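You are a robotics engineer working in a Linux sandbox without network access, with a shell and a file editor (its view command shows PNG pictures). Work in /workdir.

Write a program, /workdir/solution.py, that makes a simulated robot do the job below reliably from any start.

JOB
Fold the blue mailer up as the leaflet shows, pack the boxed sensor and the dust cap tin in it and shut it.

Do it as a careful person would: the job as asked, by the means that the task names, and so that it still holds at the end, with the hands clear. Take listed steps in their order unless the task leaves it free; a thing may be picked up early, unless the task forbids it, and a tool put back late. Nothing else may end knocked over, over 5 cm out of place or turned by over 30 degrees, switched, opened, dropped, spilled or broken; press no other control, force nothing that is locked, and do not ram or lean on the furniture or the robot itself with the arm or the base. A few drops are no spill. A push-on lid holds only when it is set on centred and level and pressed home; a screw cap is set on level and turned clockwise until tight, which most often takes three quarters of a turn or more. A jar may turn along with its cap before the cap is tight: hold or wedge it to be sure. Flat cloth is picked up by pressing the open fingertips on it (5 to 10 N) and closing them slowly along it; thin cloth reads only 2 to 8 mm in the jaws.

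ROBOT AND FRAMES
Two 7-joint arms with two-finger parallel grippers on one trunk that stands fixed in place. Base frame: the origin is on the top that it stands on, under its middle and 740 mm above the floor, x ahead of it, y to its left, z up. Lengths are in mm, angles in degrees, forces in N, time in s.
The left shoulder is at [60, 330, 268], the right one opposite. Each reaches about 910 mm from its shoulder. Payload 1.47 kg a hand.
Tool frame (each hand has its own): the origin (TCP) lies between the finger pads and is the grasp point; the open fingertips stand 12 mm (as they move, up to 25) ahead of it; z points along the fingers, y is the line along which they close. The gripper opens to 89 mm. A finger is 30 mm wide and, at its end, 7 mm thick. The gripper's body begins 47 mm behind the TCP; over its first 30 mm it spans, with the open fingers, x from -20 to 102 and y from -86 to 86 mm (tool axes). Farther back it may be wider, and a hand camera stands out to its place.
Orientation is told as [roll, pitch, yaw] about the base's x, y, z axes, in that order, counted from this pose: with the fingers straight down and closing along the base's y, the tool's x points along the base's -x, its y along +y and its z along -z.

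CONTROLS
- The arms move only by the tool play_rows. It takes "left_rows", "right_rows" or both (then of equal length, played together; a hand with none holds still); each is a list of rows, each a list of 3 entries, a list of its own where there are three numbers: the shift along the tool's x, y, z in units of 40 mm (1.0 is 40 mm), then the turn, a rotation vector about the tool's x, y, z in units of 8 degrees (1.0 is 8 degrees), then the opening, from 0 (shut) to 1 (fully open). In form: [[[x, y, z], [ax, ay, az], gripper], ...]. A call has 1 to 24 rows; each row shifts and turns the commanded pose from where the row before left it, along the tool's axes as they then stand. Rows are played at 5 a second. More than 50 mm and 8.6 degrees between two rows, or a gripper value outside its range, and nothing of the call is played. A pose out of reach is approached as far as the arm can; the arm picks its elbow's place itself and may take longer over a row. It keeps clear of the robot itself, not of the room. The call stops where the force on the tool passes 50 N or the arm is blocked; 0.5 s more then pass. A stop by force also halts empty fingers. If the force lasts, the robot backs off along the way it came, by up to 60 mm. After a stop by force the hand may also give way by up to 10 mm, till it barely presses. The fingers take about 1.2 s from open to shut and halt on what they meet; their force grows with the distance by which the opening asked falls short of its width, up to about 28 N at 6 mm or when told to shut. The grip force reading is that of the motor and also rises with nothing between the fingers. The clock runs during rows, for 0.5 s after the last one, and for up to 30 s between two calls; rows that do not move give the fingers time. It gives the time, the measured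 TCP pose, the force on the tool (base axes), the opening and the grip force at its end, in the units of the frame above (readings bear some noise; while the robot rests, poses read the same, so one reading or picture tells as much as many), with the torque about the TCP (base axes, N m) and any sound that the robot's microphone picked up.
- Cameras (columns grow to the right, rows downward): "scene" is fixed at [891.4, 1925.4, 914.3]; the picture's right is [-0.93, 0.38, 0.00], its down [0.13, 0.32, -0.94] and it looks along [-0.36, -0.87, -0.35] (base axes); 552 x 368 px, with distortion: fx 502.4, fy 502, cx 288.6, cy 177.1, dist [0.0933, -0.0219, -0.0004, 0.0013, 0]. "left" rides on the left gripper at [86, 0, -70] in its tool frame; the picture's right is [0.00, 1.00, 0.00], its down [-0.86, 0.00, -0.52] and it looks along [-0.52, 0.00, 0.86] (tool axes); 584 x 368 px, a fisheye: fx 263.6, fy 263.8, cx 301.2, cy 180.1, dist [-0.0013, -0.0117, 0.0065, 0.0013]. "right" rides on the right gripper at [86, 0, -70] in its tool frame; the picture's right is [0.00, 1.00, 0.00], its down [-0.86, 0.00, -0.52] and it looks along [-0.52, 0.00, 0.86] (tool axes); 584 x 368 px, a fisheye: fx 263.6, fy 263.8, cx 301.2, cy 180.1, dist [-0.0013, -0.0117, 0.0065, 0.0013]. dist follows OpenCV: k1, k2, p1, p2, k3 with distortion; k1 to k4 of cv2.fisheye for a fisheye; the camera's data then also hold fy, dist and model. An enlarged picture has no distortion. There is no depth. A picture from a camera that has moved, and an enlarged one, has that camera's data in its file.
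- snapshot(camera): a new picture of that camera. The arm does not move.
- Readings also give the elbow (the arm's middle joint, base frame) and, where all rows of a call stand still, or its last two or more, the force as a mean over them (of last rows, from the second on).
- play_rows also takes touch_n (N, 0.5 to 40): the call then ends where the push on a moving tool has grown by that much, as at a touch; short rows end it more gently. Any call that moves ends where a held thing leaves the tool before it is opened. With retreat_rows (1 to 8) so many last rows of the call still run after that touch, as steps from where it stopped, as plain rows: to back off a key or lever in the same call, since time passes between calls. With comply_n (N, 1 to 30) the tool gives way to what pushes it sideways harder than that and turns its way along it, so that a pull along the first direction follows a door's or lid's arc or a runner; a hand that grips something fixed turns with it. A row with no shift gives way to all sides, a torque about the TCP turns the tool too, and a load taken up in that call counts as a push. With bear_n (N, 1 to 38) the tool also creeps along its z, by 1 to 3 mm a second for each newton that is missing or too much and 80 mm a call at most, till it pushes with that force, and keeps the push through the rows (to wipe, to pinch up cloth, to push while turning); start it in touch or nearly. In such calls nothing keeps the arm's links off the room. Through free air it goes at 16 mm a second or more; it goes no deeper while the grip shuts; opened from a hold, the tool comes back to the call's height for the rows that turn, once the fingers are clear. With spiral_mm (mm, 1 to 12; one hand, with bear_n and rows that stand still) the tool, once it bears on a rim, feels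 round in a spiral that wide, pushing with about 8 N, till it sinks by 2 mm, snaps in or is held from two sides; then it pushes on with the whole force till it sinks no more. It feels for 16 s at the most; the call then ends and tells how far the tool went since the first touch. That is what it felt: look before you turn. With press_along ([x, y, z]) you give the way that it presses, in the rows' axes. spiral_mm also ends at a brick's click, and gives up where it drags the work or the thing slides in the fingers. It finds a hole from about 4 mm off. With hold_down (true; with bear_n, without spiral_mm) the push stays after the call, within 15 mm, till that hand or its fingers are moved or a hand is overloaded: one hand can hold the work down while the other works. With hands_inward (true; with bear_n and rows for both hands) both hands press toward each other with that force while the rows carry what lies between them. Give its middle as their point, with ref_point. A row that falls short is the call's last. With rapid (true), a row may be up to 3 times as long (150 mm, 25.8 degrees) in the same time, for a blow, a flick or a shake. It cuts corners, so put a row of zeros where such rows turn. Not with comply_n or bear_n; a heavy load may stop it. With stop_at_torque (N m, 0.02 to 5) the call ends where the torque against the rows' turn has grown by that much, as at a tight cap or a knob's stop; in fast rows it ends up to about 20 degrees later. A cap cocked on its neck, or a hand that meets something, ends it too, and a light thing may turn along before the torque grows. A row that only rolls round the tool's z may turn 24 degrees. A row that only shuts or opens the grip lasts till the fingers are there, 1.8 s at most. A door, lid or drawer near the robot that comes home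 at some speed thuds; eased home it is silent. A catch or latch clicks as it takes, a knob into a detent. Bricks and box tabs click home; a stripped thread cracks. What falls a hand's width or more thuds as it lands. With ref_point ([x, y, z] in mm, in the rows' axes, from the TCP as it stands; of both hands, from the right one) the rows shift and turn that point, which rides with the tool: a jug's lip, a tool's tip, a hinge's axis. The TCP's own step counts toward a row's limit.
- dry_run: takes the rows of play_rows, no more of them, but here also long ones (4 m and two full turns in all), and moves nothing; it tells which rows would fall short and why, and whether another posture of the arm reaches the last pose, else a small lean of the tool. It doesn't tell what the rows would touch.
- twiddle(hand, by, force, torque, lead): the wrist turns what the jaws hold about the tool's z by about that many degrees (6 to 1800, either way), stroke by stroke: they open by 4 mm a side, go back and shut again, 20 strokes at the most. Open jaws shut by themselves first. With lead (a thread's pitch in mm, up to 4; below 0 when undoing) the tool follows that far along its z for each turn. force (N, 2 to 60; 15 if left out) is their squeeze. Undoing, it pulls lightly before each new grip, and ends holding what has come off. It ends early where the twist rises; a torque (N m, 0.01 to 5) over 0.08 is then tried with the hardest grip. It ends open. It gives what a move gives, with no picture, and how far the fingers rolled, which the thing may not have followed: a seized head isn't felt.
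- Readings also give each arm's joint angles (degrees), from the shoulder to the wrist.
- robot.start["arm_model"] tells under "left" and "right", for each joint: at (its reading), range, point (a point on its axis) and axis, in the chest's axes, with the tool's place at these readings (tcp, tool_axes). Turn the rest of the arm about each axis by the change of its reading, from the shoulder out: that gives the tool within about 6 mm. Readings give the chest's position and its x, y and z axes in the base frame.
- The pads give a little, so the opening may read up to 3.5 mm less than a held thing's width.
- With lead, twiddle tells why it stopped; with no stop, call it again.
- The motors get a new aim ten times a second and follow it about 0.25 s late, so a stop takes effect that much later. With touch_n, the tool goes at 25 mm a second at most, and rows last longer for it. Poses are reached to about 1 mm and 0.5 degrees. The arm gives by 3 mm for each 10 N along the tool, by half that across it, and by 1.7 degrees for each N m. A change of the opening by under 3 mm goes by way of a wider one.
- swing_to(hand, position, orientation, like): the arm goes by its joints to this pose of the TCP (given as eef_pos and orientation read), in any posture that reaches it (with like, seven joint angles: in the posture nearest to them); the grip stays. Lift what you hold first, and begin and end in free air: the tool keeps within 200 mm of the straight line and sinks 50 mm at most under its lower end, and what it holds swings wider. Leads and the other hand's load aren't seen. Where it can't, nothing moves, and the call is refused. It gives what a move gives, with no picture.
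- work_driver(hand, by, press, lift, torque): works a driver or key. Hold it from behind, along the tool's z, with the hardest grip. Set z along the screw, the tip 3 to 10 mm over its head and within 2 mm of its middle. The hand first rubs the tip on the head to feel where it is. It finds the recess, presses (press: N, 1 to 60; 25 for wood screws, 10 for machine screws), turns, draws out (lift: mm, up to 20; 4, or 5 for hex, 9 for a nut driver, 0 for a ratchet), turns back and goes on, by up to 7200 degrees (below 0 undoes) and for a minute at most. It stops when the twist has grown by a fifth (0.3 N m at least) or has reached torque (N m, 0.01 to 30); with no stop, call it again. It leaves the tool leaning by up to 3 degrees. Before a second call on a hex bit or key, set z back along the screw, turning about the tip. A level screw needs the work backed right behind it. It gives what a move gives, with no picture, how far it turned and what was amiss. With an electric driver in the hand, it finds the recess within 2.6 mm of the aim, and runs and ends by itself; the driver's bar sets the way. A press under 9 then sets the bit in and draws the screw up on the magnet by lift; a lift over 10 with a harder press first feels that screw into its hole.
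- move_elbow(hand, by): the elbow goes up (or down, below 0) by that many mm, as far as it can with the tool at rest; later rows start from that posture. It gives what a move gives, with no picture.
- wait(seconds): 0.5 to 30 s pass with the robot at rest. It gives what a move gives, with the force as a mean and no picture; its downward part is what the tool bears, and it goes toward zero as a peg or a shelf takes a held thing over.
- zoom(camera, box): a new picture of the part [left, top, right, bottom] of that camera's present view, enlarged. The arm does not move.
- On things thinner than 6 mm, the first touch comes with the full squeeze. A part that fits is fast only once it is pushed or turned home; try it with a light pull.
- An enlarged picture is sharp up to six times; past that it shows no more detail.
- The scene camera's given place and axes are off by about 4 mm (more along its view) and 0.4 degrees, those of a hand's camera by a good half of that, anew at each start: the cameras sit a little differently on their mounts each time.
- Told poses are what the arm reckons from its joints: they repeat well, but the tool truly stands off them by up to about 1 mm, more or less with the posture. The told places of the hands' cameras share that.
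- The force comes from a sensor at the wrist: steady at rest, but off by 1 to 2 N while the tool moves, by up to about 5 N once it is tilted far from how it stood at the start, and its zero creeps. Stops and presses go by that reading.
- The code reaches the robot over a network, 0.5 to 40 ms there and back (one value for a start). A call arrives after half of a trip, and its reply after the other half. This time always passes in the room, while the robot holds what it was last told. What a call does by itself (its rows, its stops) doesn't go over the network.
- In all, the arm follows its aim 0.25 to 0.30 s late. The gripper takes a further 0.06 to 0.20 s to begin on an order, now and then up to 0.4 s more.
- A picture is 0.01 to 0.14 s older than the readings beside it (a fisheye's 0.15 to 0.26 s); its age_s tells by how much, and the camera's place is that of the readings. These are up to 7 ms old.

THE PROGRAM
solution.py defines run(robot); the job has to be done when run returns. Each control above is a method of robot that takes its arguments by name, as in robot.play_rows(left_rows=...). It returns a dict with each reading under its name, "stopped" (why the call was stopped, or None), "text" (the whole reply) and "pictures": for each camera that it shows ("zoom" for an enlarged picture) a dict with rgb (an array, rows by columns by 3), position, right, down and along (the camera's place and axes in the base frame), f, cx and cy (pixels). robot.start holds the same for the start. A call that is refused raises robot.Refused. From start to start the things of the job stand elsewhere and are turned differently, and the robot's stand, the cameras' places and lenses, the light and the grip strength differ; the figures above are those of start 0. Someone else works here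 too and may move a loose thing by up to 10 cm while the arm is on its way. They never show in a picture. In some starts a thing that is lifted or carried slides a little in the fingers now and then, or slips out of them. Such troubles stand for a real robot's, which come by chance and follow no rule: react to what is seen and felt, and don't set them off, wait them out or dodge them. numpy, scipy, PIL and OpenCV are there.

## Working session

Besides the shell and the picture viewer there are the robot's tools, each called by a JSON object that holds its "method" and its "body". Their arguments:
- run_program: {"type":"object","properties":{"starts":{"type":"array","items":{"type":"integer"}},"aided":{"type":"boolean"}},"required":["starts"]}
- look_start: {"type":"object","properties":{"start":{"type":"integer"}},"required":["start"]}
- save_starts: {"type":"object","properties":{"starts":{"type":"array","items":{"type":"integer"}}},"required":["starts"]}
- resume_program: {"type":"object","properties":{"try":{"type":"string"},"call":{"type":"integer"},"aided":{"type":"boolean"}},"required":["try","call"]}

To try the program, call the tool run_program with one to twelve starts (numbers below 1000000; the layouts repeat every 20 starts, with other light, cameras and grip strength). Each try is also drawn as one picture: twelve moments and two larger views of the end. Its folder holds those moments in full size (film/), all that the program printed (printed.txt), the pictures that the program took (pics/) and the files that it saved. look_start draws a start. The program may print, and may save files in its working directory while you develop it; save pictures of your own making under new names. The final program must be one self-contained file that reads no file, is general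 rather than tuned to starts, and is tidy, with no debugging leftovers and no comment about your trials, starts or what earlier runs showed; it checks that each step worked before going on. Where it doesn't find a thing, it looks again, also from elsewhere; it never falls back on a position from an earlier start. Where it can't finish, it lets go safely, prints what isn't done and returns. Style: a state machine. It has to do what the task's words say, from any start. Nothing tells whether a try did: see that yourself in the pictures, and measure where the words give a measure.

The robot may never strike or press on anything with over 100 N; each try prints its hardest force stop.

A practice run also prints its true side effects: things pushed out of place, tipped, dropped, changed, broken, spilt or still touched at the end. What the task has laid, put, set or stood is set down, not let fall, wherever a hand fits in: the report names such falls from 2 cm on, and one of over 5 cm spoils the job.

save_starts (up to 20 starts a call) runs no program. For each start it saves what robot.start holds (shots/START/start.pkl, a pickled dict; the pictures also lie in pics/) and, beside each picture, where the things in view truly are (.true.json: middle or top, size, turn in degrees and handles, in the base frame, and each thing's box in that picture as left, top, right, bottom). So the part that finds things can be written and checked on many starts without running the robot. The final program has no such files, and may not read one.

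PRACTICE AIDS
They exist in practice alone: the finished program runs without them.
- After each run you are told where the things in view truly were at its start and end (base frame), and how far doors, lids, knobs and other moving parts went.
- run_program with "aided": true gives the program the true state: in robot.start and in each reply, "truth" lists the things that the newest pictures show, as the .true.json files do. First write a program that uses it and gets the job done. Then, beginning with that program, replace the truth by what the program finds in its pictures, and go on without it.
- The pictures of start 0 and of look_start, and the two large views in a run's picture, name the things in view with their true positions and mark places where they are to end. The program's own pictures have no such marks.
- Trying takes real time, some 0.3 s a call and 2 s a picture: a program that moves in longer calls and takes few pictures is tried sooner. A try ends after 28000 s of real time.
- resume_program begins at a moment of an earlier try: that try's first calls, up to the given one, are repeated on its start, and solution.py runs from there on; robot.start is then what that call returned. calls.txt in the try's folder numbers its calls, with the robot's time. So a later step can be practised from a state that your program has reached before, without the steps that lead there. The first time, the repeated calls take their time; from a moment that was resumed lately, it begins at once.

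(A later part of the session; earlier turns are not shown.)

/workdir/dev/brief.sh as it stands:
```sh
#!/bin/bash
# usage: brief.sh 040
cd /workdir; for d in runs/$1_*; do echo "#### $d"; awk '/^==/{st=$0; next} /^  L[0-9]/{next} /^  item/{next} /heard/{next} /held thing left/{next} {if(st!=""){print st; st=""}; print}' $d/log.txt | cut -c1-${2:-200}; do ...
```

{"method": "run_program", "body": {"starts": [20,41,43,26,49,31,33,54,36,38,48,52], "aided": true}}

```text
start 20: the program ran to its end; ended at 742 s after 449 calls; force stops 0; side effects: none; picture: runs/068_start20/film.png
truly, at the start (base frame, mm): blue mailer middle [199.0, 81.0, 2.0], turned 126.0 degrees; boxed sensor middle [225.0, -218.0, 10.0], turned -41.0 degrees; blue mailer inside top [196.0, 79.0, 3.0], turned 126.0 degrees; dust cap tin middle [240.0, -320.0, 9.0], turned -59.0 degrees; blue mailer left front ear middle [330.0, 42.0, 2.0], turned to -0.0 degrees (shut 90.0, open 0.0); blue mailer left inner wall middle [309.0, -69.0, 2.0], turned to 0.0 degrees (shut 90.0, open 0.0); blue mailer left wall top middle [289.0, -42.0, 2.0], turned to 0.0 degrees (shut 90.0, open 0.0); blue mailer left outer wall middle [269.0, -15.0, 2.0], turned to -0.0 degrees (shut 90.0, open 0.0); blue mailer front wall middle [267.0, 131.0, 2.0], turned to 0.0 degrees (shut 90.0, open 0.0); blue mailer left back ear middle [196.0, -55.0, 2.0], turned to 0.0 degrees (shut 90.0, open 0.0); blue mailer right front ear middle [203.0, 218.0, 2.0], turned to -0.0 degrees (shut 90.0, open 0.0); blue mailer back wall middle [131.0, 32.0, 2.0], turned to -0.0 degrees (shut 90.0, open 0.0); blue mailer right outer wall middle [129.0, 178.0, 2.0], turned to -0.0 degrees (shut 90.0, open 0.0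); blue mailer left lid wing middle [123.0, -97.0, 2.0], turned to 0.0 degrees (shut 90.0, open 0.0)
truly, at the end (base frame, mm): blue mailer right wall top middle [229.0, 156.0, 62.0], turned to 92.8 degrees (shut 90.0, open 0.0); blue mailer right front ear middle [256.0, 172.0, 31.0], turned to 89.5 degrees (shut 90.0, open 0.0)
truly, parts that move: blue mailer left front ear turns from 90 (shut) to 0 (open) degrees: -0 at the start, -18.9 to 158.2 on the way, 89.5 at the end; blue mailer left inner wall turns from 90 (shut) to 0 (open) degrees: 0 at the start, 0 to 107.5 on the way, 86.4 at the end; blue mailer left wall top turns from 90 (shut) to 0 (open) degrees: 0 at the start, 0 to 95.3 on the way, 92.9 at the end; blue mailer left outer wall turns from 90 (shut) to 0 (open) degrees: -0 at the start, -2.5 to 90.4 on the way, 89.6 at the end; blue mailer front wall turns from 90 (shut) to 0 (open) degrees: 0 at the start, 0 to 144.8 on the way, 89.1 at the end; blue mailer left back ear turns from 90 (shut) to 0 (open) degrees: 0 at the start, -25.3 to 152.3 on the way, 89.5 at the end; blue mailer right front ear turns from 90 (shut) to 0 (open) degrees: -0 at the start, -18.9 to 162 on the way, 89.5 at the end; blue mailer back wall turns from 90 (shut) to 0 (open) degrees: -0 at the start, -0 to 146.8 on the way, 91.3 at the end

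start 41: the program ran to its end; ended at 829 s after 511 calls; force stops 0; side effects: none; picture: runs/068_start41/film.png
truly, at the start (base frame, mm): blue mailer middle [243.0, 254.0, 2.0], turned -29.0 degrees; boxed sensor middle [202.0, 22.0, 10.0], turned -65.0 degrees; blue mailer inside top [245.0, 257.0, 3.0], turned -29.0 degrees; dust cap tin middle [389.0, -189.0, 9.0], turned -56.0 degrees; blue mailer right inner wall middle [406.0, 163.0, 2.0], turned to 0.0 degrees (shut 90.0, open 0.0); blue mailer right front ear middle [298.0, 129.0, 2.0], turned to -0.0 degrees (shut 90.0, open 0.0); blue mailer right wall top middle [377.0, 179.0, 2.0], turned to 0.0 degrees (shut 90.0, open 0.0); blue mailer right outer wall middle [347.0, 196.0, 2.0], turned to -0.0 degrees (shut 90.0, open 0.0); blue mailer tuck flap middle [363.0, 468.0, 2.0], turned to -0.0 degrees (shut 90.0, open 0.0); blue mailer right back ear middle [378.0, 273.0, 2.0], turned to 0.0 degrees (shut 90.0, open 0.0); blue mailer front wall middle [202.0, 181.0, 2.0], turned to 0.0 degrees (shut 90.0, open 0.0); blue mailer lid middle [324.0, 399.0, 2.0], turned to -0.0 degrees (shut 90.0, open 0.0); blue mailer right lid wing middle [411.0, 351.0, 2.0], turned to 0.0 degrees (shut 90.0, open 0.0); blue mailer left lid wing middle [238.0, 448.0, 2.0], turned to 0.0 degrees (shut 90.0, open 0.0); blue mailer back wall middle [284.0, 327.0, 2.0], turned to -0.0 degrees (shut 90.0, open 0.0); blue mailer left back ear middle [189.0, 379.0, 2.0], turned to 0.0 degrees (shut 90.0, open 0.0)
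truly, at the end (base frame, mm): blue mailer right wall top middle [227.0, 156.0, 62.0], turned to 92.7 degrees (shut 90.0, open 0.0); blue mailer right front ear middle [253.0, 172.0, 31.0], turned to 89.5 degrees (shut 90.0, open 0.0)
truly, parts that move: blue mailer right inner wall turns from 90 (shut) to 0 (open) degrees: 0 at the start, 0 to 109.7 on the way, 86.6 at the end; blue mailer right front ear turns from 90 (shut) to 0 (open) degrees: -0 at the start, -17.6 to 159.2 on the way, 89.5 at the end; blue mailer right wall top turns from 90 (shut) to 0 (open) degrees: 0 at the start, -0.8 to 97.5 on the way, 92.7 at the end; blue mailer right outer wall turns from 90 (shut) to 0 (open) degrees: -0 at the start, -0 to 90.4 on the way, 89.6 at the end; blue mailer tuck flap turns from 90 (shut) to 0 (open) degrees: -0 at the start, -0 to 114.5 on the way, 88.3 at the end; blue mailer right back ear turns from 90 (shut) to 0 (open) degrees: 0 at the start, -27.8 to 158.4 on the way, 89.5 at the end; blue mailer front wall turns from 90 (shut) to 0 (open) degrees: 0 at the start, 0 to 144.3 on the way, 89.1 at the end; blue mailer lid turns from 90 (shut) to 0 (open) degrees: -0 at the start, -2.2 to 91.3 on the way, 91.3 at the end

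start 43: the program ran to its end; ended at 778 s after 487 calls; force stops 0; side effects: none; picture: runs/068_start43/film.png
truly, at the start (base frame, mm): blue mailer middle [244.0, 224.0, 2.0], turned 113.0 degrees; boxed sensor middle [118.0, -109.0, 10.0], turned 110.0 degrees; blue mailer inside top [240.0, 222.0, 3.0], turned 113.0 degrees; dust cap tin middle [254.0, -135.0, 9.0], turned 155.0 degrees; blue mailer left inner wall middle [316.0, 52.0, 2.0], turned to 0.0 degrees (shut 90.0, open 0.0); blue mailer left front ear middle [362.0, 156.0, 2.0], turned to -0.0 degrees (shut 90.0, open 0.0); blue mailer left wall top middle [303.0, 83.0, 2.0], turned to 0.0 degrees (shut 90.0, open 0.0); blue mailer left outer wall middle [290.0, 114.0, 2.0], turned to -0.0 degrees (shut 90.0, open 0.0); blue mailer right front ear middle [278.0, 356.0, 2.0], turned to -0.0 degrees (shut 90.0, open 0.0); blue mailer left back ear middle [210.0, 92.0, 2.0], turned to 0.0 degrees (shut 90.0, open 0.0); blue mailer front wall middle [321.0, 256.0, 2.0], turned to 0.0 degrees (shut 90.0, open 0.0); blue mailer right outer wall middle [198.0, 334.0, 2.0], turned to -0.0 degrees (shut 90.0, open 0.0); blue mailer right wall top middle [185.0, 365.0, 2.0], turned to 0.0 degrees (shut 90.0, open 0.0); blue mailer right inner wall middle [172.0, 396.0, 2.0], turned to 0.0 degrees (shut 90.0, open 0.0); blue mailer left lid wing middle [129.0, 68.0, 2.0], turned to 0.0 degrees (shut 90.0, open 0.0); blue mailer right back ear middle [126.0, 292.0, 2.0], turned to 0.0 degrees (shut 90.0, open 0.0)
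truly, at the end (base frame, mm): blue mailer right wall top middle [228.0, 156.0, 62.0], turned to 92.7 degrees (shut 90.0, open 0.0); blue mailer right front ear middle [255.0, 172.0, 31.0], turned to 89.5 degrees (shut 90.0, open 0.0)
truly, parts that move: blue mailer left inner wall turns from 90 (shut) to 0 (open) degrees: 0 at the start, 0 to 109.8 on the way, 86.6 at the end; blue mailer left front ear turns from 90 (shut) to 0 (open) degrees: -0 at the start, -19 to 160.3 on the way, 89.5 at the end; blue mailer left wall top turns from 90 (shut) to 0 (open) degrees: 0 at the start, 0 to 97.6 on the way, 92.7 at the end; blue mailer left outer wall turns from 90 (shut) to 0 (open) degrees: -0 at the start, -2.5 to 90.4 on the way, 89.6 at the end; blue mailer right front ear turns from 90 (shut) to 0 (open) degrees: -0 at the start, -19 to 159.3 on the way, 89.5 at the end; blue mailer left back ear turns from 90 (shut) to 0 (open) degrees: 0 at the start, -27.8 to 147.7 on the way, 89.5 at the end; blue mailer front wall turns from 90 (shut) to 0 (open) degrees: 0 at the start, 0 to 144.8 on the way, 89.1 at the end; blue mailer right outer wall turns from 90 (shut) to 0 (open) degrees: -0 at the start, -0 to 90.4 on the way, 89.6 at the end

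start 26: the program ran to its end; ended at 839 s after 511 calls; force stops 0; side effects: none; picture: runs/068_start26/film.png
truly, at the start (base frame, mm): blue mailer middle [211.0, 130.0, 2.0], turned 90.0 degrees; boxed sensor middle [317.0, -60.0, 10.0], turned 67.0 degrees; blue mailer inside top [207.0, 130.0, 3.0], turned 90.0 degrees; dust cap tin middle [302.0, -199.0, 9.0], turned 39.0 degrees; blue mailer right front ear middle [293.0, 239.0, 2.0], turned to -0.0 degrees (shut 90.0, open 0.0); blue mailer front wall middle [295.0, 131.0, 2.0], turned to 0.0 degrees (shut 90.0, open 0.0); blue mailer left front ear middle [295.0, 23.0, 2.0], turned to -0.0 degrees (shut 90.0, open 0.0); blue mailer left inner wall middle [212.0, -56.0, 2.0], turned to 0.0 degrees (shut 90.0, open 0.0); blue mailer left wall top middle [212.0, -22.0, 2.0], turned to 0.0 degrees (shut 90.0, open 0.0); blue mailer right outer wall middle [211.0, 249.0, 2.0], turned to -0.0 degrees (shut 90.0, open 0.0); blue mailer right wall top middle [210.0, 283.0, 2.0], turned to 0.0 degrees (shut 90.0, open 0.0); blue mailer right inner wall middle [210.0, 317.0, 2.0], turned to 0.0 degrees (shut 90.0, open 0.0); blue mailer left outer wall middle [212.0, 11.0, 2.0], turned to -0.0 degrees (shut 90.0, open 0.0); blue mailer right back ear middle [128.0, 238.0, 2.0], turned to 0.0 degrees (shut 90.0, open 0.0); blue mailer left back ear middle [129.0, 21.0, 2.0], turned to 0.0 degrees (shut 90.0, open 0.0); blue mailer back wall middle [127.0, 130.0, 2.0], turned to -0.0 degrees (shut 90.0, open 0.0)
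truly, at the end (base frame, mm): blue mailer right wall top middle [230.0, 155.0, 62.0], turned to 92.8 degrees (shut 90.0, open 0.0); blue mailer right front ear middle [256.0, 171.0, 31.0], turned to 89.5 degrees (shut 90.0, open 0.0)
truly, parts that move: blue mailer right front ear turns from 90 (shut) to 0 (open) degrees: -0 at the start, -18.9 to 162.3 on the way, 89.5 at the end; blue mailer front wall turns from 90 (shut) to 0 (open) degrees: 0 at the start, 0 to 144.8 on the way, 89.1 at the end; blue mailer left front ear turns from 90 (shut) to 0 (open) degrees: -0 at the start, -18.9 to 160.2 on the way, 89.5 at the end; blue mailer left inner wall turns from 90 (shut) to 0 (open) degrees: 0 at the start, -0.1 to 109.1 on the way, 89.9 at the end; blue mailer left wall top turns from 90 (shut) to 0 (open) degrees: 0 at the start, -0.1 to 96.6 on the way, 89.4 at the end; blue mailer right outer wall turns from 90 (shut) to 0 (open) degrees: -0 at the start, -0 to 90.4 on the way, 89.6 at the end; blue mailer right wall top turns from 90 (shut) to 0 (open) degrees: 0 at the start, -0.6 to 97.5 on the way, 92.8 at the end; blue mailer right inner wall turns from 90 (shut) to 0 (open) degrees: 0 at the start, 0 to 109.6 on the way, 86.5 at the end

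start 49: the program ran to its end; ended at 834 s after 507 calls; force stops 0; side effects: none; picture: runs/068_start49/film.png
truly, at the start (base frame, mm): blue mailer middle [229.0, 176.0, 2.0], turned 104.0 degrees; boxed sensor middle [134.0, -203.0, 10.0], turned 99.0 degrees; blue mailer inside top [225.0, 175.0, 3.0], turned 104.0 degrees; dust cap tin middle [237.0, -219.0, 9.0], turned 64.0 degrees; blue mailer front wall middle [310.0, 196.0, 2.0], turned to 0.0 degrees (shut 90.0, open 0.0); blue mailer left front ear middle [335.0, 90.0, 2.0], turned to -0.0 degrees (shut 90.0, open 0.0); blue mailer right front ear middle [284.0, 301.0, 2.0], turned to -0.0 degrees (shut 90.0, open 0.0); blue mailer left outer wall middle [257.0, 60.0, 2.0], turned to -0.0 degrees (shut 90.0, open 0.0); blue mailer left wall top middle [265.0, 27.0, 2.0], turned to 0.0 degrees (shut 90.0, open 0.0); blue mailer left inner wall middle [272.0, -5.0, 2.0], turned to 0.0 degrees (shut 90.0, open 0.0); blue mailer right outer wall middle [201.0, 292.0, 2.0], turned to -0.0 degrees (shut 90.0, open 0.0); blue mailer right wall top middle [193.0, 325.0, 2.0], turned to 0.0 degrees (shut 90.0, open 0.0); blue mailer back wall middle [147.0, 156.0, 2.0], turned to -0.0 degrees (shut 90.0, open 0.0); blue mailer left back ear middle [174.0, 51.0, 2.0], turned to 0.0 degrees (shut 90.0, open 0.0); blue mailer right inner wall middle [185.0, 357.0, 2.0], turned to 0.0 degrees (shut 90.0, open 0.0); blue mailer right back ear middle [123.0, 262.0, 2.0], turned to 0.0 degrees (shut 90.0, open 0.0)
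truly, at the end (base frame, mm): blue mailer right wall top middle [230.0, 156.0, 62.0], turned to 92.5 degrees (shut 90.0, open 0.0); blue mailer right front ear middle [256.0, 172.0, 31.0], turned to 89.5 degrees (shut 90.0, open 0.0)
truly, parts that move: blue mailer front wall turns from 90 (shut) to 0 (open) degrees: 0 at the start, 0 to 145 on the way, 89.1 at the end; blue mailer left front ear turns from 90 (shut) to 0 (open) degrees: -0 at the start, -19.5 to 162.2 on the way, 89.5 at the end; blue mailer right front ear turns from 90 (shut) to 0 (open) degrees: -0 at the start, -19.5 to 159.8 on the way, 89.5 at the end; blue mailer left outer wall turns from 90 (shut) to 0 (open) degrees: -0 at the start, -2.4 to 90.4 on the way, 89.5 at the end; blue mailer left wall top turns from 90 (shut) to 0 (open) degrees: 0 at the start, 0 to 95.2 on the way, 91 at the end; blue mailer left inner wall turns from 90 (shut) to 0 (open) degrees: 0 at the start, 0 to 108.9 on the way, 88.3 at the end; blue mailer right outer wall turns from 90 (shut) to 0 (open) degrees: -0 at the start, -0.1 to 90.4 on the way, 89.6 at the end; blue mailer right wall top turns from 90 (shut) to 0 (open) degrees: 0 at the start, -0.7 to 96.8 on the way, 92.5 at the end

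start 31: the program ran to its end; ended at 841 s after 506 calls; force stops 0; side effects: none; picture: runs/068_start31/film.png
truly, at the start (base frame, mm): blue mailer middle [221.0, 192.0, 2.0], turned 100.0 degrees; boxed sensor middle [306.0, -237.0, 10.0], turned -62.0 degrees; blue mailer inside top [217.0, 191.0, 3.0], turned 100.0 degrees; dust cap tin middle [205.0, -197.0, 9.0], turned 150.0 degrees; blue mailer front wall middle [303.0, 207.0, 2.0], turned to 0.0 degrees (shut 90.0, open 0.0); blue mailer left front ear middle [322.0, 100.0, 2.0], turned to -0.0 degrees (shut 90.0, open 0.0); blue mailer left inner wall middle [255.0, 9.0, 2.0], turned to 0.0 degrees (shut 90.0, open 0.0); blue mailer left outer wall middle [243.0, 75.0, 2.0], turned to -0.0 degrees (shut 90.0, open 0.0); blue mailer left wall top middle [249.0, 42.0, 2.0], turned to 0.0 degrees (shut 90.0, open 0.0); blue mailer right front ear middle [283.0, 314.0, 2.0], turned to -0.0 degrees (shut 90.0, open 0.0); blue mailer right outer wall middle [200.0, 309.0, 2.0], turned to -0.0 degrees (shut 90.0, open 0.0); blue mailer back wall middle [138.0, 177.0, 2.0], turned to -0.0 degrees (shut 90.0, open 0.0); blue mailer left back ear middle [159.0, 71.0, 2.0], turned to 0.0 degrees (shut 90.0, open 0.0); blue mailer right wall top middle [194.0, 342.0, 2.0], turned to 0.0 degrees (shut 90.0, open 0.0); blue mailer right back ear middle [120.0, 284.0, 2.0], turned to 0.0 degrees (shut 90.0, open 0.0); blue mailer right inner wall middle [188.0, 375.0, 2.0], turned to 0.0 degrees (shut 90.0, open 0.0)
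truly, at the end (base frame, mm): blue mailer right wall top middle [227.0, 158.0, 62.0], turned to 92.8 degrees (shut 90.0, open 0.0); blue mailer right front ear middle [253.0, 174.0, 31.0], turned to 89.5 degrees (shut 90.0, open 0.0)
truly, parts that move: blue mailer front wall turns from 90 (shut) to 0 (open) degrees: 0 at the start, 0 to 144.4 on the way, 89.1 at the end; blue mailer left front ear turns from 90 (shut) to 0 (open) degrees: -0 at the start, -17.9 to 157.4 on the way, 89.5 at the end; blue mailer left inner wall turns from 90 (shut) to 0 (open) degrees: 0 at the start, -0.1 to 109.6 on the way, 86.6 at the end; blue mailer left outer wall turns from 90 (shut) to 0 (open) degrees: -0 at the start, -2.5 to 90.4 on the way, 89.6 at the end; blue mailer left wall top turns from 90 (shut) to 0 (open) degrees: 0 at the start, -0.1 to 98.3 on the way, 92.7 at the end; blue mailer right front ear turns from 90 (shut) to 0 (open) degrees: -0 at the start, -17.9 to 155.6 on the way, 89.5 at the end; blue mailer right outer wall turns from 90 (shut) to 0 (open) degrees: -0 at the start, -0.1 to 90.4 on the way, 89.6 at the end; blue mailer back wall turns from 90 (shut) to 0 (open) degrees: -0 at the start, -0 to 148 on the way, 91.3 at the end

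start 33: the program ran to its end; ended at 877 s after 531 calls; force stops 0; side effects: none; picture: runs/068_start33/film.png
truly, at the start (base frame, mm): blue mailer middle [205.0, 85.0, 2.0], turned 107.0 degrees; boxed sensor middle [188.0, -208.0, 10.0], turned 163.0 degrees; blue mailer inside top [202.0, 84.0, 3.0], turned 107.0 degrees; dust cap tin middle [101.0, -92.0, 11.0], turned -47.0 degrees; blue mailer front wall middle [285.0, 110.0, 2.0], turned to -0.0 degrees (shut 90.0, open 0.0); blue mailer left front ear middle [317.0, 6.0, 2.0], turned to -0.0 degrees (shut 90.0, open 0.0); blue mailer left inner wall middle [261.0, -93.0, 2.0], turned to 0.0 degrees (shut 90.0, open 0.0); blue mailer right front ear middle [252.0, 213.0, 2.0], turned to -0.0 degrees (shut 90.0, open 0.0); blue mailer left wall top middle [251.0, -61.0, 2.0], turned to 0.0 degrees (shut 90.0, open 0.0); blue mailer left outer wall middle [241.0, -29.0, 2.0], turned to 0.0 degrees (shut 90.0, open 0.0); blue mailer right outer wall middle [170.0, 198.0, 2.0], turned to -0.0 degrees (shut 90.0, open 0.0); blue mailer left back ear middle [159.0, -43.0, 2.0], turned to 0.0 degrees (shut 90.0, open 0.0); blue mailer right wall top middle [160.0, 231.0, 2.0], turned to 0.0 degrees (shut 90.0, open 0.0); blue mailer right inner wall middle [150.0, 263.0, 2.0], turned to 0.0 degrees (shut 90.0, open 0.0); blue mailer back wall middle [125.0, 60.0, 2.0], turned to -0.0 degrees (shut 90.0, open 0.0); blue mailer left lid wing middle [76.0, -60.0, 2.0], turned to -0.0 degrees (shut 90.0, open 0.0)
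truly, at the end (base frame, mm): blue mailer right wall top middle [227.0, 157.0, 62.0], turned to 92.7 degrees (shut 90.0, open 0.0); blue mailer right front ear middle [253.0, 173.0, 31.0], turned to 89.5 degrees (shut 90.0, open 0.0)
truly, parts that move: blue mailer front wall turns from 90 (shut) to 0 (open) degrees: -0 at the start, -0 to 144.5 on the way, 89.1 at the end; blue mailer left front ear turns from 90 (shut) to 0 (open) degrees: -0 at the start, -18.2 to 158.5 on the way, 89.5 at the end; blue mailer left inner wall turns from 90 (shut) to 0 (open) degrees: 0 at the start, 0 to 99.5 on the way, 87.6 at the end; blue mailer right front ear turns from 90 (shut) to 0 (open) degrees: -0 at the start, -18.2 to 161.3 on the way, 89.5 at the end; blue mailer left wall top turns from 90 (shut) to 0 (open) degrees: 0 at the start, 0 to 97 on the way, 91.8 at the end; blue mailer left outer wall turns from 90 (shut) to 0 (open) degrees: 0 at the start, -2.4 to 90.4 on the way, 89.6 at the end; blue mailer right outer wall turns from 90 (shut) to 0 (open) degrees: -0 at the start, -0 to 90.4 on the way, 89.6 at the end; blue mailer left back ear turns from 90 (shut) to 0 (open) degrees: 0 at the start, -27.8 to 145.2 on the way, 89.5 at the end

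start 54: the program ran to its end; ended at 932 s after 577 calls; force stops 0; side effects: none; picture: runs/068_start54/film.png
truly, at the start (base frame, mm): blue mailer middle [147.0, 163.0, 2.0], turned 59.0 degrees; boxed sensor middle [189.0, -192.0, 10.0], turned 147.0 degrees; blue mailer inside top [144.0, 165.0, 3.0], turned 59.0 degrees; dust cap tin middle [99.0, 9.0, 12.0], turned 115.0 degrees; blue mailer right inner wall middle [243.0, 323.0, 2.0], turned to 0.0 degrees (shut 90.0, open 0.0); blue mailer right wall top middle [226.0, 295.0, 2.0], turned to 0.0 degrees (shut 90.0, open 0.0); blue mailer right front ear middle [274.0, 214.0, 2.0], turned to -0.0 degrees (shut 90.0, open 0.0); blue mailer right outer wall middle [208.0, 266.0, 2.0], turned to -0.0 degrees (shut 90.0, open 0.0); blue mailer right back ear middle [132.0, 299.0, 2.0], turned to 0.0 degrees (shut 90.0, open 0.0); blue mailer front wall middle [219.0, 121.0, 2.0], turned to 0.0 degrees (shut 90.0, open 0.0); blue mailer left front ear middle [163.0, 28.0, 2.0], turned to -0.0 degrees (shut 90.0, open 0.0)
truly, at the end (base frame, mm): blue mailer middle [271.0, 81.0, 2.0], turned 121.0 degrees; blue mailer right wall top middle [227.0, 154.0, 62.0], turned to 92.7 degrees (shut 90.0, open 0.0); blue mailer right front ear middle [253.0, 170.0, 31.0], turned to 89.5 degrees (shut 90.0, open 0.0)
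truly, parts that move: blue mailer right inner wall turns from 90 (shut) to 0 (open) degrees: 0 at the start, 0 to 109.3 on the way, 86.6 at the end; blue mailer right wall top turns from 90 (shut) to 0 (open) degrees: 0 at the start, -0.7 to 98.2 on the way, 92.7 at the end; blue mailer right front ear turns from 90 (shut) to 0 (open) degrees: -0 at the start, -17.8 to 163.4 on the way, 89.5 at the end; blue mailer right outer wall turns from 90 (shut) to 0 (open) degrees: -0 at the start, -0 to 90.4 on the way, 89.6 at the end; blue mailer right back ear turns from 90 (shut) to 0 (open) degrees: 0 at the start, -27.8 to 154.2 on the way, 89.5 at the end; blue mailer front wall turns from 90 (shut) to 0 (open) degrees: 0 at the start, 0 to 144.4 on the way, 89.1 at the end; blue mailer left front ear turns from 90 (shut) to 0 (open) degrees: -0 at the start, -17.8 to 162.8 on the way, 89.5 at the end; blue mailer left outer wall turns from 90 (shut) to 0 (open) degrees: -0 at the start, -2.5 to 90.5 on the way, 89.6 at the end

start 36: the program ran to its end; ended at 789 s after 489 calls; force stops 0; side effects: none; picture: runs/068_start36/film.png
truly, at the start (base frame, mm): blue mailer middle [284.0, 242.0, 2.0], turned 88.0 degrees; boxed sensor middle [309.0, -129.0, 10.0], turned 92.0 degrees; blue mailer inside top [280.0, 242.0, 3.0], turned 88.0 degrees; dust cap tin middle [371.0, -35.0, 9.0], turned 134.0 degrees; blue mailer right front ear middle [370.0, 347.0, 2.0], turned to -0.0 degrees (shut 90.0, open 0.0); blue mailer front wall middle [368.0, 239.0, 2.0], turned to 0.0 degrees (shut 90.0, open 0.0); blue mailer right outer wall middle [288.0, 361.0, 2.0], turned to -0.0 degrees (shut 90.0, open 0.0); blue mailer right wall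 top middle [289.0, 394.0, 2.0], turned to 0.0 degrees (shut 90.0, open 0.0); blue mailer right inner wall middle [290.0, 428.0, 2.0], turned to 0.0 degrees (shut 90.0, open 0.0); blue mailer left front ear middle [363.0, 130.0, 2.0], turned to -0.0 degrees (shut 90.0, open 0.0); blue mailer right back ear middle [205.0, 353.0, 2.0], turned to 0.0 degrees (shut 90.0, open 0.0); blue mailer left inner wall middle [278.0, 56.0, 2.0], turned to 0.0 degrees (shut 90.0, open 0.0); blue mailer left wall top middle [279.0, 89.0, 2.0], turned to 0.0 degrees (shut 90.0, open 0.0); blue mailer back wall middle [200.0, 244.0, 2.0], turned to -0.0 degrees (shut 90.0, open 0.0); blue mailer left outer wall middle [280.0, 123.0, 2.0], turned to -0.0 degrees (shut 90.0, open 0.0); blue mailer left back ear middle [198.0, 136.0, 2.0], turned to 0.0 degrees (shut 90.0, open 0.0)
truly, at the end (base frame, mm): blue mailer right wall top middle [227.0, 158.0, 62.0], turned to 92.6 degrees (shut 90.0, open 0.0); blue mailer right front ear middle [253.0, 173.0, 31.0], turned to 89.5 degrees (shut 90.0, open 0.0)
truly, parts that move: blue mailer right front ear turns from 90 (shut) to 0 (open) degrees: -0 at the start, -19.1 to 162.6 on the way, 89.5 at the end; blue mailer front wall turns from 90 (shut) to 0 (open) degrees: 0 at the start, 0 to 144.9 on the way, 89.1 at the end; blue mailer right outer wall turns from 90 (shut) to 0 (open) degrees: -0 at the start, -0 to 90.5 on the way, 89.6 at the end; blue mailer right wall top turns from 90 (shut) to 0 (open) degrees: 0 at the start, -0.7 to 97.9 on the way, 92.6 at the end; blue mailer right inner wall turns from 90 (shut) to 0 (open) degrees: 0 at the start, 0 to 108.7 on the way, 86.7 at the end; blue mailer left front ear turns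 from 90 (shut) to 0 (open) degrees: -0 at the start, -19.1 to 158.1 on the way, 89.5 at the end; blue mailer right back ear turns from 90 (shut) to 0 (open) degrees: 0 at the start, -27.8 to 157.1 on the way, 89.5 at the end; blue mailer left inner wall turns from 90 (shut) to 0 (open) degrees: 0 at the start, 0 to 109.1 on the way, 86.7 at the end

start 38: the program ran to its end; ended at 764 s after 463 calls; force stops 0; side effects: none; picture: runs/068_start38/film.png
truly, at the start (base frame, mm): blue mailer middle [216.0, 235.0, 2.0], turned 89.0 degrees; boxed sensor middle [260.0, -192.0, 10.0], turned 95.0 degrees; blue mailer inside top [212.0, 235.0, 3.0], turned 89.0 degrees; dust cap tin middle [285.0, -87.0, 9.0], turned -70.0 degrees; blue mailer right front ear middle [301.0, 341.0, 2.0], turned to -0.0 degrees (shut 90.0, open 0.0); blue mailer right inner wall middle [220.0, 421.0, 2.0], turned to 0.0 degrees (shut 90.0, open 0.0); blue mailer right wall top middle [219.0, 387.0, 2.0], turned to 0.0 degrees (shut 90.0, open 0.0); blue mailer front wall middle [300.0, 233.0, 2.0], turned to 0.0 degrees (shut 90.0, open 0.0); blue mailer right outer wall middle [219.0, 354.0, 2.0], turned to -0.0 degrees (shut 90.0, open 0.0); blue mailer left front ear middle [297.0, 124.0, 2.0], turned to -0.0 degrees (shut 90.0, open 0.0); blue mailer left inner wall middle [212.0, 48.0, 2.0], turned to 0.0 degrees (shut 90.0, open 0.0); blue mailer left wall top middle [213.0, 82.0, 2.0], turned to 0.0 degrees (shut 90.0, open 0.0); blue mailer left outer wall middle [214.0, 116.0, 2.0], turned to -0.0 degrees (shut 90.0, open 0.0); blue mailer right back ear middle [136.0, 345.0, 2.0], turned to 0.0 degrees (shut 90.0, open 0.0)
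truly, at the end (base frame, mm): blue mailer right wall top middle [229.0, 157.0, 62.0], turned to 92.6 degrees (shut 90.0, open 0.0); blue mailer right front ear middle [255.0, 172.0, 31.0], turned to 89.5 degrees (shut 90.0, open 0.0)
truly, parts that move: blue mailer right front ear turns from 90 (shut) to 0 (open) degrees: -0 at the start, -18.7 to 160.8 on the way, 89.5 at the end; blue mailer right inner wall turns from 90 (shut) to 0 (open) degrees: 0 at the start, 0 to 110.1 on the way, 86.7 at the end; blue mailer right wall top turns from 90 (shut) to 0 (open) degrees: 0 at the start, -0.7 to 97.4 on the way, 92.6 at the end; blue mailer front wall turns from 90 (shut) to 0 (open) degrees: 0 at the start, 0 to 144.7 on the way, 89.1 at the end; blue mailer right outer wall turns from 90 (shut) to 0 (open) degrees: -0 at the start, -0 to 90.5 on the way, 89.6 at the end; blue mailer left front ear turns from 90 (shut) to 0 (open) degrees: -0 at the start, -18.7 to 161.9 on the way, 89.5 at the end; blue mailer left inner wall turns from 90 (shut) to 0 (open) degrees: 0 at the start, 0 to 109.9 on the way, 86.8 at the end; blue mailer left wall top turns from 90 (shut) to 0 (open) degrees: 0 at the start, 0 to 96.3 on the way, 92.6 at the end

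start 48: the program ran to its end; ended at 786 s after 472 calls; force stops 0; side effects: none; picture: runs/068_start48/film.png
truly, at the start (base frame, mm): blue mailer middle [257.0, 184.0, 2.0], turned 118.0 degrees; boxed sensor middle [191.0, -59.0, 10.0], turned 1.0 degrees; blue mailer inside top [253.0, 182.0, 3.0], turned 118.0 degrees; dust cap tin middle [392.0, -120.0, 9.0], turned 144.0 degrees; blue mailer right front ear middle [278.0, 319.0, 2.0], turned to -0.0 degrees (shut 90.0, open 0.0); blue mailer left inner wall middle [345.0, 20.0, 2.0], turned to 0.0 degrees (shut 90.0, open 0.0); blue mailer left wall top middle [329.0, 49.0, 2.0], turned to 0.0 degrees (shut 90.0, open 0.0); blue mailer front wall middle [330.0, 224.0, 2.0], turned to 0.0 degrees (shut 90.0, open 0.0); blue mailer left outer wall middle [313.0, 79.0, 2.0], turned to -0.0 degrees (shut 90.0, open 0.0); blue mailer left back ear middle [235.0, 49.0, 2.0], turned to 0.0 degrees (shut 90.0, open 0.0); blue mailer left front ear middle [381.0, 128.0, 2.0], turned to -0.0 degrees (shut 90.0, open 0.0); blue mailer right outer wall middle [200.0, 289.0, 2.0], turned to -0.0 degrees (shut 90.0, open 0.0); blue mailer right wall top middle [184.0, 318.0, 2.0], turned to 0.0 degrees (shut 90.0, open 0.0); blue mailer right inner wall middle [168.0, 348.0, 2.0], turned to 0.0 degrees (shut 90.0, open 0.0); blue mailer left lid wing middle [157.0, 17.0, 2.0], turned to 0.0 degrees (shut 90.0, open 0.0); blue mailer back wall middle [182.0, 144.0, 2.0], turned to -0.0 degrees (shut 90.0, open 0.0)
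truly, at the end (base frame, mm): blue mailer right wall top middle [230.0, 155.0, 63.0], turned to 90.9 degrees (shut 90.0, open 0.0); blue mailer right front ear middle [256.0, 171.0, 31.0], turned to 89.5 degrees (shut 90.0, open 0.0)
truly, parts that move: blue mailer right front ear turns from 90 (shut) to 0 (open) degrees: -0 at the start, -18.6 to 157.9 on the way, 89.5 at the end; blue mailer left inner wall turns from 90 (shut) to 0 (open) degrees: 0 at the start, 0 to 109.7 on the way, 86.7 at the end; blue mailer left wall top turns from 90 (shut) to 0 (open) degrees: 0 at the start, 0 to 98.2 on the way, 92.6 at the end; blue mailer front wall turns from 90 (shut) to 0 (open) degrees: 0 at the start, 0 to 144.7 on the way, 89.1 at the end; blue mailer left outer wall turns from 90 (shut) to 0 (open) degrees: -0 at the start, -0 to 90.5 on the way, 89.6 at the end; blue mailer left back ear turns from 90 (shut) to 0 (open) degrees: 0 at the start, -27.8 to 151.8 on the way, 89.5 at the end; blue mailer left front ear turns from 90 (shut) to 0 (open) degrees: -0 at the start, -18.6 to 161.6 on the way, 89.5 at the end; blue mailer right outer wall turns from 90 (shut) to 0 (open) degrees: -0 at the start, -0 to 90.4 on the way, 89.5 at the end

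start 52: the program ran to its end; ended at 827 s after 526 calls; force stops 1, the hardest at 50 N; side effects: none; picture: runs/068_start52/film.png
truly, at the start (base frame, mm): blue mailer middle [272.0, 335.0, 2.0], turned 100.0 degrees; boxed sensor middle [227.0, -124.0, 10.0], turned 170.0 degrees; blue mailer inside top [268.0, 334.0, 3.0], turned 100.0 degrees; dust cap tin middle [258.0, -5.0, 9.0], turned 157.0 degrees; blue mailer left inner wall middle [304.0, 151.0, 2.0], turned to 0.0 degrees (shut 90.0, open 0.0); blue mailer left front ear middle [372.0, 242.0, 2.0], turned to -0.0 degrees (shut 90.0, open 0.0); blue mailer left wall top middle [298.0, 184.0, 2.0], turned to 0.0 degrees (shut 90.0, open 0.0); blue mailer left outer wall middle [292.0, 218.0, 2.0], turned to -0.0 degrees (shut 90.0, open 0.0); blue mailer right front ear middle [335.0, 456.0, 2.0], turned to -0.0 degrees (shut 90.0, open 0.0); blue mailer right outer wall middle [252.0, 452.0, 2.0], turned to -0.0 degrees (shut 90.0, open 0.0); blue mailer right wall top middle [246.0, 486.0, 2.0], turned to 0.0 degrees (shut 90.0, open 0.0); blue mailer front wall middle [354.0, 349.0, 2.0], turned to 0.0 degrees (shut 90.0, open 0.0); blue mailer right inner wall middle [240.0, 518.0, 2.0], turned to 0.0 degrees (shut 90.0, open 0.0); blue mailer left back ear middle [209.0, 214.0, 2.0], turned to 0.0 degrees (shut 90.0, open 0.0); blue mailer right back ear middle [172.0, 428.0, 2.0], turned to 0.0 degrees (shut 90.0, open 0.0); blue mailer back wall middle [189.0, 321.0, 2.0], turned to -0.0 degrees (shut 90.0, open 0.0)
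truly, at the end (base frame, mm): blue mailer right wall top middle [227.0, 156.0, 62.0], turned to 92.7 degrees (shut 90.0, open 0.0); blue mailer right front ear middle [254.0, 171.0, 31.0], turned to 89.5 degrees (shut 90.0, open 0.0)
truly, parts that move: blue mailer left inner wall turns from 90 (shut) to 0 (open) degrees: 0 at the start, 0 to 110 on the way, 86.6 at the end; blue mailer left front ear turns from 90 (shut) to 0 (open) degrees: -0 at the start, -20.1 to 160.8 on the way, 89.5 at the end; blue mailer left wall top turns from 90 (shut) to 0 (open) degrees: 0 at the start, 0 to 97.3 on the way, 92.7 at the end; blue mailer left outer wall turns from 90 (shut) to 0 (open) degrees: -0 at the start, -0 to 90.4 on the way, 89.6 at the end; blue mailer right front ear turns from 90 (shut) to 0 (open) degrees: -0 at the start, -20.1 to 160.5 on the way, 89.5 at the end; blue mailer right outer wall turns from 90 (shut) to 0 (open) degrees: -0 at the start, -0 to 90.4 on the way, 89.6 at the end; blue mailer right wall top turns from 90 (shut) to 0 (open) degrees: 0 at the start, -0.6 to 97.8 on the way, 92.7 at the end; blue mailer front wall turns from 90 (shut) to 0 (open) degrees: 0 at the start, 0 to 145.2 on the way, 89.1 at the end
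```

```bash
cd /workdir; sh dev/brief.sh 068 170; cat /tmp/st10b.txt | cut -c1-420
```

```text
#### runs/068_start20
== shut the lid call415 t663.4 real1164
The mailer is folded, packed and shut.
end t 741.7 real 1266
#### runs/068_start26
== raise the back wall call132 t184.6 real269
    INJECTED ('path(lift)', 5)
Could not raise the back wall: injected.
== shut the lid call477 t761.4 real1302
The mailer is folded, packed and shut.
end t 839.0 real 1389
#### runs/068_start31
== raise the back wall call115 t167.7 real251
    INJECTED ('path(rise)', 5)
Could not raise the back wall: injected.
== shut the lid call472 t764.4 real1323
The mailer is folded, packed and shut.
end t 841.5 real 1411
#### runs/068_start33
== make room call23 t35.9 real43
Could not make room: the dust cap tin did not get to its place.
== raise the back wall call143 t201.1 real270
    INJECTED ('path(push)', 3)
Could not raise the back wall: injected.
== raise the back wall call178 t270.1 real386
    l t330.5 F[-1. 12. 30.] gap0.0 raise_back/bear
== shut the lid call497 t798.6 real1313
The mailer is folded, packed and shut.
end t 876.7 real 1399
#### runs/068_start36
== shut the lid call455 t711.4 real1236
The mailer is folded, packed and shut.
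end t 788.8 real 1334
#### runs/068_start38
== shut the lid call429 t685.7 real1234
The mailer is folded, packed and shut.
end t 763.5 real 1341
#### runs/068_start41
== raise the back wall call137 t201.7 real309
    l t240.3 F[-2. 13. 30.] gap0.0 raise_back/bear
== shut the lid call477 t750.6 real1340
The mailer is folded, packed and shut.
end t 828.9 real 1433
#### runs/068_start43
== raise the back wall call123 t174.5 real258
    l t211.2 F[-1. 13. 31.] gap0.0 raise_back/bear
== shut the lid call453 t700.8 real1238
The mailer is folded, packed and shut.
end t 778.0 real 1326
#### runs/068_start48
== raise the back wall call113 t169.5 real241
    l t207.9 F[ 0. 14. 34.] gap0.0 raise_back/bear
== shut the lid call438 t707.3 real1203
The mailer is folded, packed and shut.
end t 786.1 real 1302
#### runs/068_start49
== raise the back wall call114 t167.9 real265
    INJECTED ('path(lift)', 2)
Could not raise the back wall: injected.
== shut the lid call473 t756.6 real1344
The mailer is folded, packed and shut.
end t 834.5 real 1439
#### runs/068_start52
== raise the front wall call53 t80.5 real91
    STOP 104.3 stopped in row 3 (left hand): the force on the tool passed its limit a raise_front/drag
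== shut the lid call492 t749.8 real1290
The mailer is folded, packed and shut.
end t 826.7 real 1381
#### runs/068_start54
== raise the back wall call159 t222.8 real333
Could not raise the back wall: the front wall slipped out of the fingers.
    REACH 236.0 withdraw ['right hand out of reach, approached as far as the arm can: row 4 (row 4: the arm is stretched; short by 12.0 mm and 0.0 degrees)'] [array([ 13.
== raise the back wall call167 t236.0 real350
    REACH 241.3 raise_back/stand_back/travel/travel ['right hand out of reach, approached as far as the arm can: row 2 (row 2: the arm is stretched; short by 36.0 mm and 
== lock the right wall call340 t544.4 real937
Could not lock the right wall: the side wall's tabs do not hold.
== shut the lid call544 t855.4 real1509
The mailer is folded, packed and shut.
end t 932.0 real 1589
10 wall places 90
10 lever left 1 9 [315, 330, 345]
     (7, (280, 320, 345), 7, 13, (50, -1), 17, (-60, 90))
     (4, (310, 320, 345), 18, 25, (50, -1), 4, (-60, -120))
     (-2, (280, 320, 330), 10, 15, (50, 1), -2, (-60, 90))
     (-5, (340, 280, 345), 10, 21, (-45, 1), -5, (-60, 90))
     (-6, (310, 320, 330), 21, 25, (50, -1), -6, (60, -90))
     (-7, (310, 280, 345), 4, 25, (50, -1), -7, (60, 90))
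     (-99, (340, 320, 345), 23, -50, (50, 1), -99, ())
     (-99, (340, 320, 330), 23, -4, (50, 1), -99, ())
10 lever left -1 7 [30, 45, 60]
     (8, (370, 280, 45), 8, 25, (50, -1), 25, (-60, -90))
     (-5, (310, 320, 30), 17, 22, (-45, 1), -5, (-60, -90))
     (-99, (400, 360, 60), 14, -50, (50, 1), -99, ())
     (-99, (370, 360, 60), 7, -50, (50, 1), -99, ())
     (-99, (370, 360, 45), 25, -50, (50, 1), -99, ())
     (-99, (370, 320, 45), 19, -50, (50, 1), -99, ())
     (-99, (340, 360, 45), 20, -50, (50, 1), -99, ())
10 lever right 1 0 []
10 lever right -1 0 []
10 side -1 worker left 45 [(21, (340, 360, 285)), (20, (310, 240, 270)), (19, (280, 160, 255)), (19, (220, 120, 240)), (17, (310, 200, 270)), (16, (370, 360, 300)), (16, (310, 360, 300)), (16, (310, 200, 255)), (15, (340, 360, 270)), (14, (310, 160, 255)), (14, (280, 120, 255)), (14, (250, 160, 255))]
10 side -1 worker right 2 [(7, (250, -280, 105)), (1, (220, -280, 120))]
10 side 1 worker left 74 [(25, (370, 320, 105)), (25, (340, 360, 90)), (25, (340, 320, 105)), (25, (340, 320, 90)), (24, (310, 360, 90)), (23, (340, 280, 90)), (23, (310, 320, 90)), (23, (310, 240, 90)), (22, (310, 280, 90)), (22, (280, 360, 75)), (22, (280, 160, 75)), (21, (280, 200, 75))]
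10 side 1 worker right 9 [(11, (340, 280, 240)), (7, (370, 320, 240)), (6, (310, 320, 255)), (6, (310, 280, 255)), (5, (340, 400, 255)), (2, (400, 280, 225)), (2, (400, 240, 225)), (2, (340, 320, 240)), (0, (370, 280, 240))]
10 lid -1 worker left 169 [(9, (340, 240, 90), 20, 25, -6), (10, (370, 280, 60), 15, 23, -6), (7, (370, 320, 60), 12, 0, -6), (2, (250, 200, 105), 23, 25, -8), (6, (340, 280, 60), 13, 4, -9), (3, (340, 240, 75), 13, 25, -11), (5, (280, 400, 345), -4, 24, -13), (22, (340, 280, 90), 23, 25, -14)]
10 lid -1 worker right 94 [(0, (250, 200, 105), 3, 24, 10), (23, (340, 320, 90), 20, 17, -3), (24, (340, 360, 90), 20, 2, -3), (19, (340, 240, 90), -7, 25, -3), (18, (280, 320, 90), -8, 7, -6), (19, (280, 360, 90), 12, -8, 0), (9, (220, 280, 105), -2, 25, -9), (23, (340, 280, 90), -9, 25, -3)]
10 lid 1 worker left 201 [(10, (130, -40, 45), 15, 16, 12), (12, (130, -80, 45), 16, 24, 8), (11, (160, -40, 45), 16, 25, 8), (8, (160, -120, 45), 19, 25, 7), (13, (160, -80, 45), 18, 25, 7), (9, (160, 0, 45), 14, 22, 7), (14, (190, -80, 45), 7, 25, 3), (13, (190, -40, 45), 18, 25, 3)]
10 lid 1 worker right 57 [(1, (400, 240, 195), 4, 8, 13), (21, (340, 400, 240), 0, 13, 0), (12, (370, 400, 240), 14, 19, 0), (9, (370, 400, 225), 1, -3, 25), (2, (400, 280, 210), 1, -5, -2), (18, (400, 400, 225), 16, -6, 0), (4, (370, 280, 210), -11, 19, 18), (13, (220, -160, 60), 10, 25, -12)]
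19 wall places 434
19 lever left 1 54 [0, 135, 150, 255, 285, 300, 315, 330, 345]
     (22, (310, 320, 315), 23, 25, (50, 1), 22, (60, 90))
     (21, (280, 200, 300), 21, 25, (50, 1), 25, (-60, -120))
     (20, (310, 320, 300), 20, 22, (50, 1), 21, (-60, -120))
     (20, (250, 160, 300), 20, 25, (50, 1), 25, (60, -120))
     (18, (310, 320, 345), 18, 25, (50, -1), 21, (-60, 90))
     (18, (190, 120, 285), 18, 25, (50, -1), 25, (60, -120))
     (17, (280, 280, 300), 17, 17, (50, 1), 25, (-60, -120))
     (16, (250, 200, 285), 16, 21, (50, 1), 25, (60, -120))
19 lever left -1 43 [0, 15, 30, 45, 60, 180, 195, 210]
     (25, (400, 280, 30), 25, 25, (50, -1), 25, (-60, -120))
     (25, (400, 240, 30), 25, 25, (50, -1), 25, (-60, -90))
     (25, (370, 280, 30), 25, 25, (50, 1), 25, (-60, -120))
     (23, (370, 240, 30), 23, 25, (50, -1), 25, (-60, -90))
     (20, (340, 280, 30), 20, 25, (50, 1), 20, (-60, -120))
     (18, (400, 280, 45), 18, 25, (50, -1), 25, (-60, -90))
     (16, (340, 200, 15), 16, 25, (50, -1), 25, (-60, -120))
     (16, (340, 160, 15), 16, 25, (50, 1), 25, (-60, 90))
19 lever right 1 4 [135, 330, 345]
     (8, (370, -280, 135), 8, 25, (50, -1), 25, (-60, -90))
     (-99, (250, -200, 345), 6, -19, (-45, 1), -99, ())
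     (-99, (250, -280, 330), 5, -35, (-45, 1), -99, ())
     (-99, (220, -200, 345), 3, -30, (-45, 1), -99, ())
19 lever right -1 10 [30, 225, 240, 255, 270]
     (13, (220, -160, 240), 13, 20, (50, 1), 25, (60, 90))
     (12, (280, -280, 225), 12, 18, (50, 1), 25, (-60, 90))
     (12, (160, -120, 255), 12, 19, (50, -1), 25, (60, 90))
     (11, (250, -200, 225), 11, 18, (50, 1), 25, (-60, 90))
     (5, (250, -280, 240), 5, 5, (50, 1), 25, (60, -120))
     (4, (190, -120, 255), 4, 25, (50, -1), 25, (60, -120))
     (3, (250, -160, 225), 3, 25, (50, 1), 25, (-60, 90))
     (2, (160, -120, 270), 2, 11, (50, -1), 25, (60, 90))
19 side -1 worker left 124 [(25, (400, -280, 300)), (24, (370, -280, 300)), (23, (400, 240, 45)), (23, (370, 360, 270)), (23, (370, 280, 255)), (22, (370, 320, 255)), (22, (340, 240, 255)), (22, (340, 200, 240)), (21, (370, 320, 270)), (21, (370, 240, 45)), (21, (340, 360, 285)), (21, (340, 280, 270))]
19 side -1 worker right 77 [(25, (370, -200, 90)), (25, (370, -240, 90)), (25, (370, -280, 90)), (25, (340, -200, 90)), (25, (340, -240, 90)), (25, (340, -280, 90)), (24, (370, -280, 105)), (24, (340, -240, 105)), (24, (340, -280, 75)), (23, (340, -280, 105)), (23, (310, -240, 105)), (23, (310, -240, 90))]
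19 side 1 worker left 170 [(25, (400, 320, 90)), (25, (370, 320, 105)), (25, (370, 320, 90)), (25, (340, 360, 90)), (25, (340, 320, 105)), (25, (340, 320, 90)), (25, (340, 280, 90)), (25, (340, 240, 90)), (25, (340, 200, 90)), (24, (400, 280, 75)), (24, (370, 280, 90)), (24, (370, 280, 75))]
19 side 1 worker right 101 [(24, (370, 280, 240)), (23, (370, -280, 285)), (22, (340, -240, 285)), (21, (400, 320, 240)), (21, (340, -280, 270)), (21, (310, -200, 285)), (20, (370, -280, 270)), (20, (340, -200, 285)), (20, (310, -240, 270)), (20, (250, -120, 300)), (19, (340, -240, 270)), (19, (310, -160, 285))]
19 lid -1 worker left 326 [(13, (220, 160, 120), 11, 25, 8), (8, (190, 160, 135), 11, 25, 7), (15, (190, 160, 120), 16, 25, 4), (21, (400, -280, 315), 2, 5, 5), (4, (160, 160, 120), 19, 18, -1), (10, (280, 160, 105), 20, 25, -1), (15, (280, 200, 105), 23, 25, -1), (23, (370, 280, 90), 23, 25, -1)]
19 lid -1 worker right 394 [(20, (280, 200, 120), 22, 23, 24), (19, (250, 200, 120), 19, 24, 21), (18, (280, 160, 120), 21, 24, 24), (17, (250, 160, 120), 20, 22, 24), (17, (280, 120, 120), 21, 25, 24), (16, (190, 120, 120), 16, 19, 21), (16, (190, 120, 135), 21, 25, 17), (16, (220, 40, 135), 21, 25, 24)]
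19 lid 1 worker left 400 [(15, (310, -80, 75), 16, 19, 15), (14, (310, -120, 75), 14, 24, 20), (15, (340, -160, 75), 14, 25, 15), (14, (340, -200, 75), 12, 25, 17), (12, (280, -120, 75), 11, 22, 16), (14, (280, -80, 75), 14, 15, 11), (13, (310, -160, 75), 11, 25, 23), (10, (130, -40, 45), 15, 16, 12)]
19 lid 1 worker right 297 [(18, (400, 400, 225), 16, 25, 25), (14, (400, 400, 240), 16, 25, 22), (25, (370, 400, 240), 14, 25, 10), (22, (370, 320, 225), 6, 8, 8), (7, (370, 360, 225), 4, 10, 17), (9, (370, 400, 225), 1, 25, 25), (1, (400, 240, 195), 4, 24, 20), (2, (400, 280, 210), 1, 25, 20)]
```

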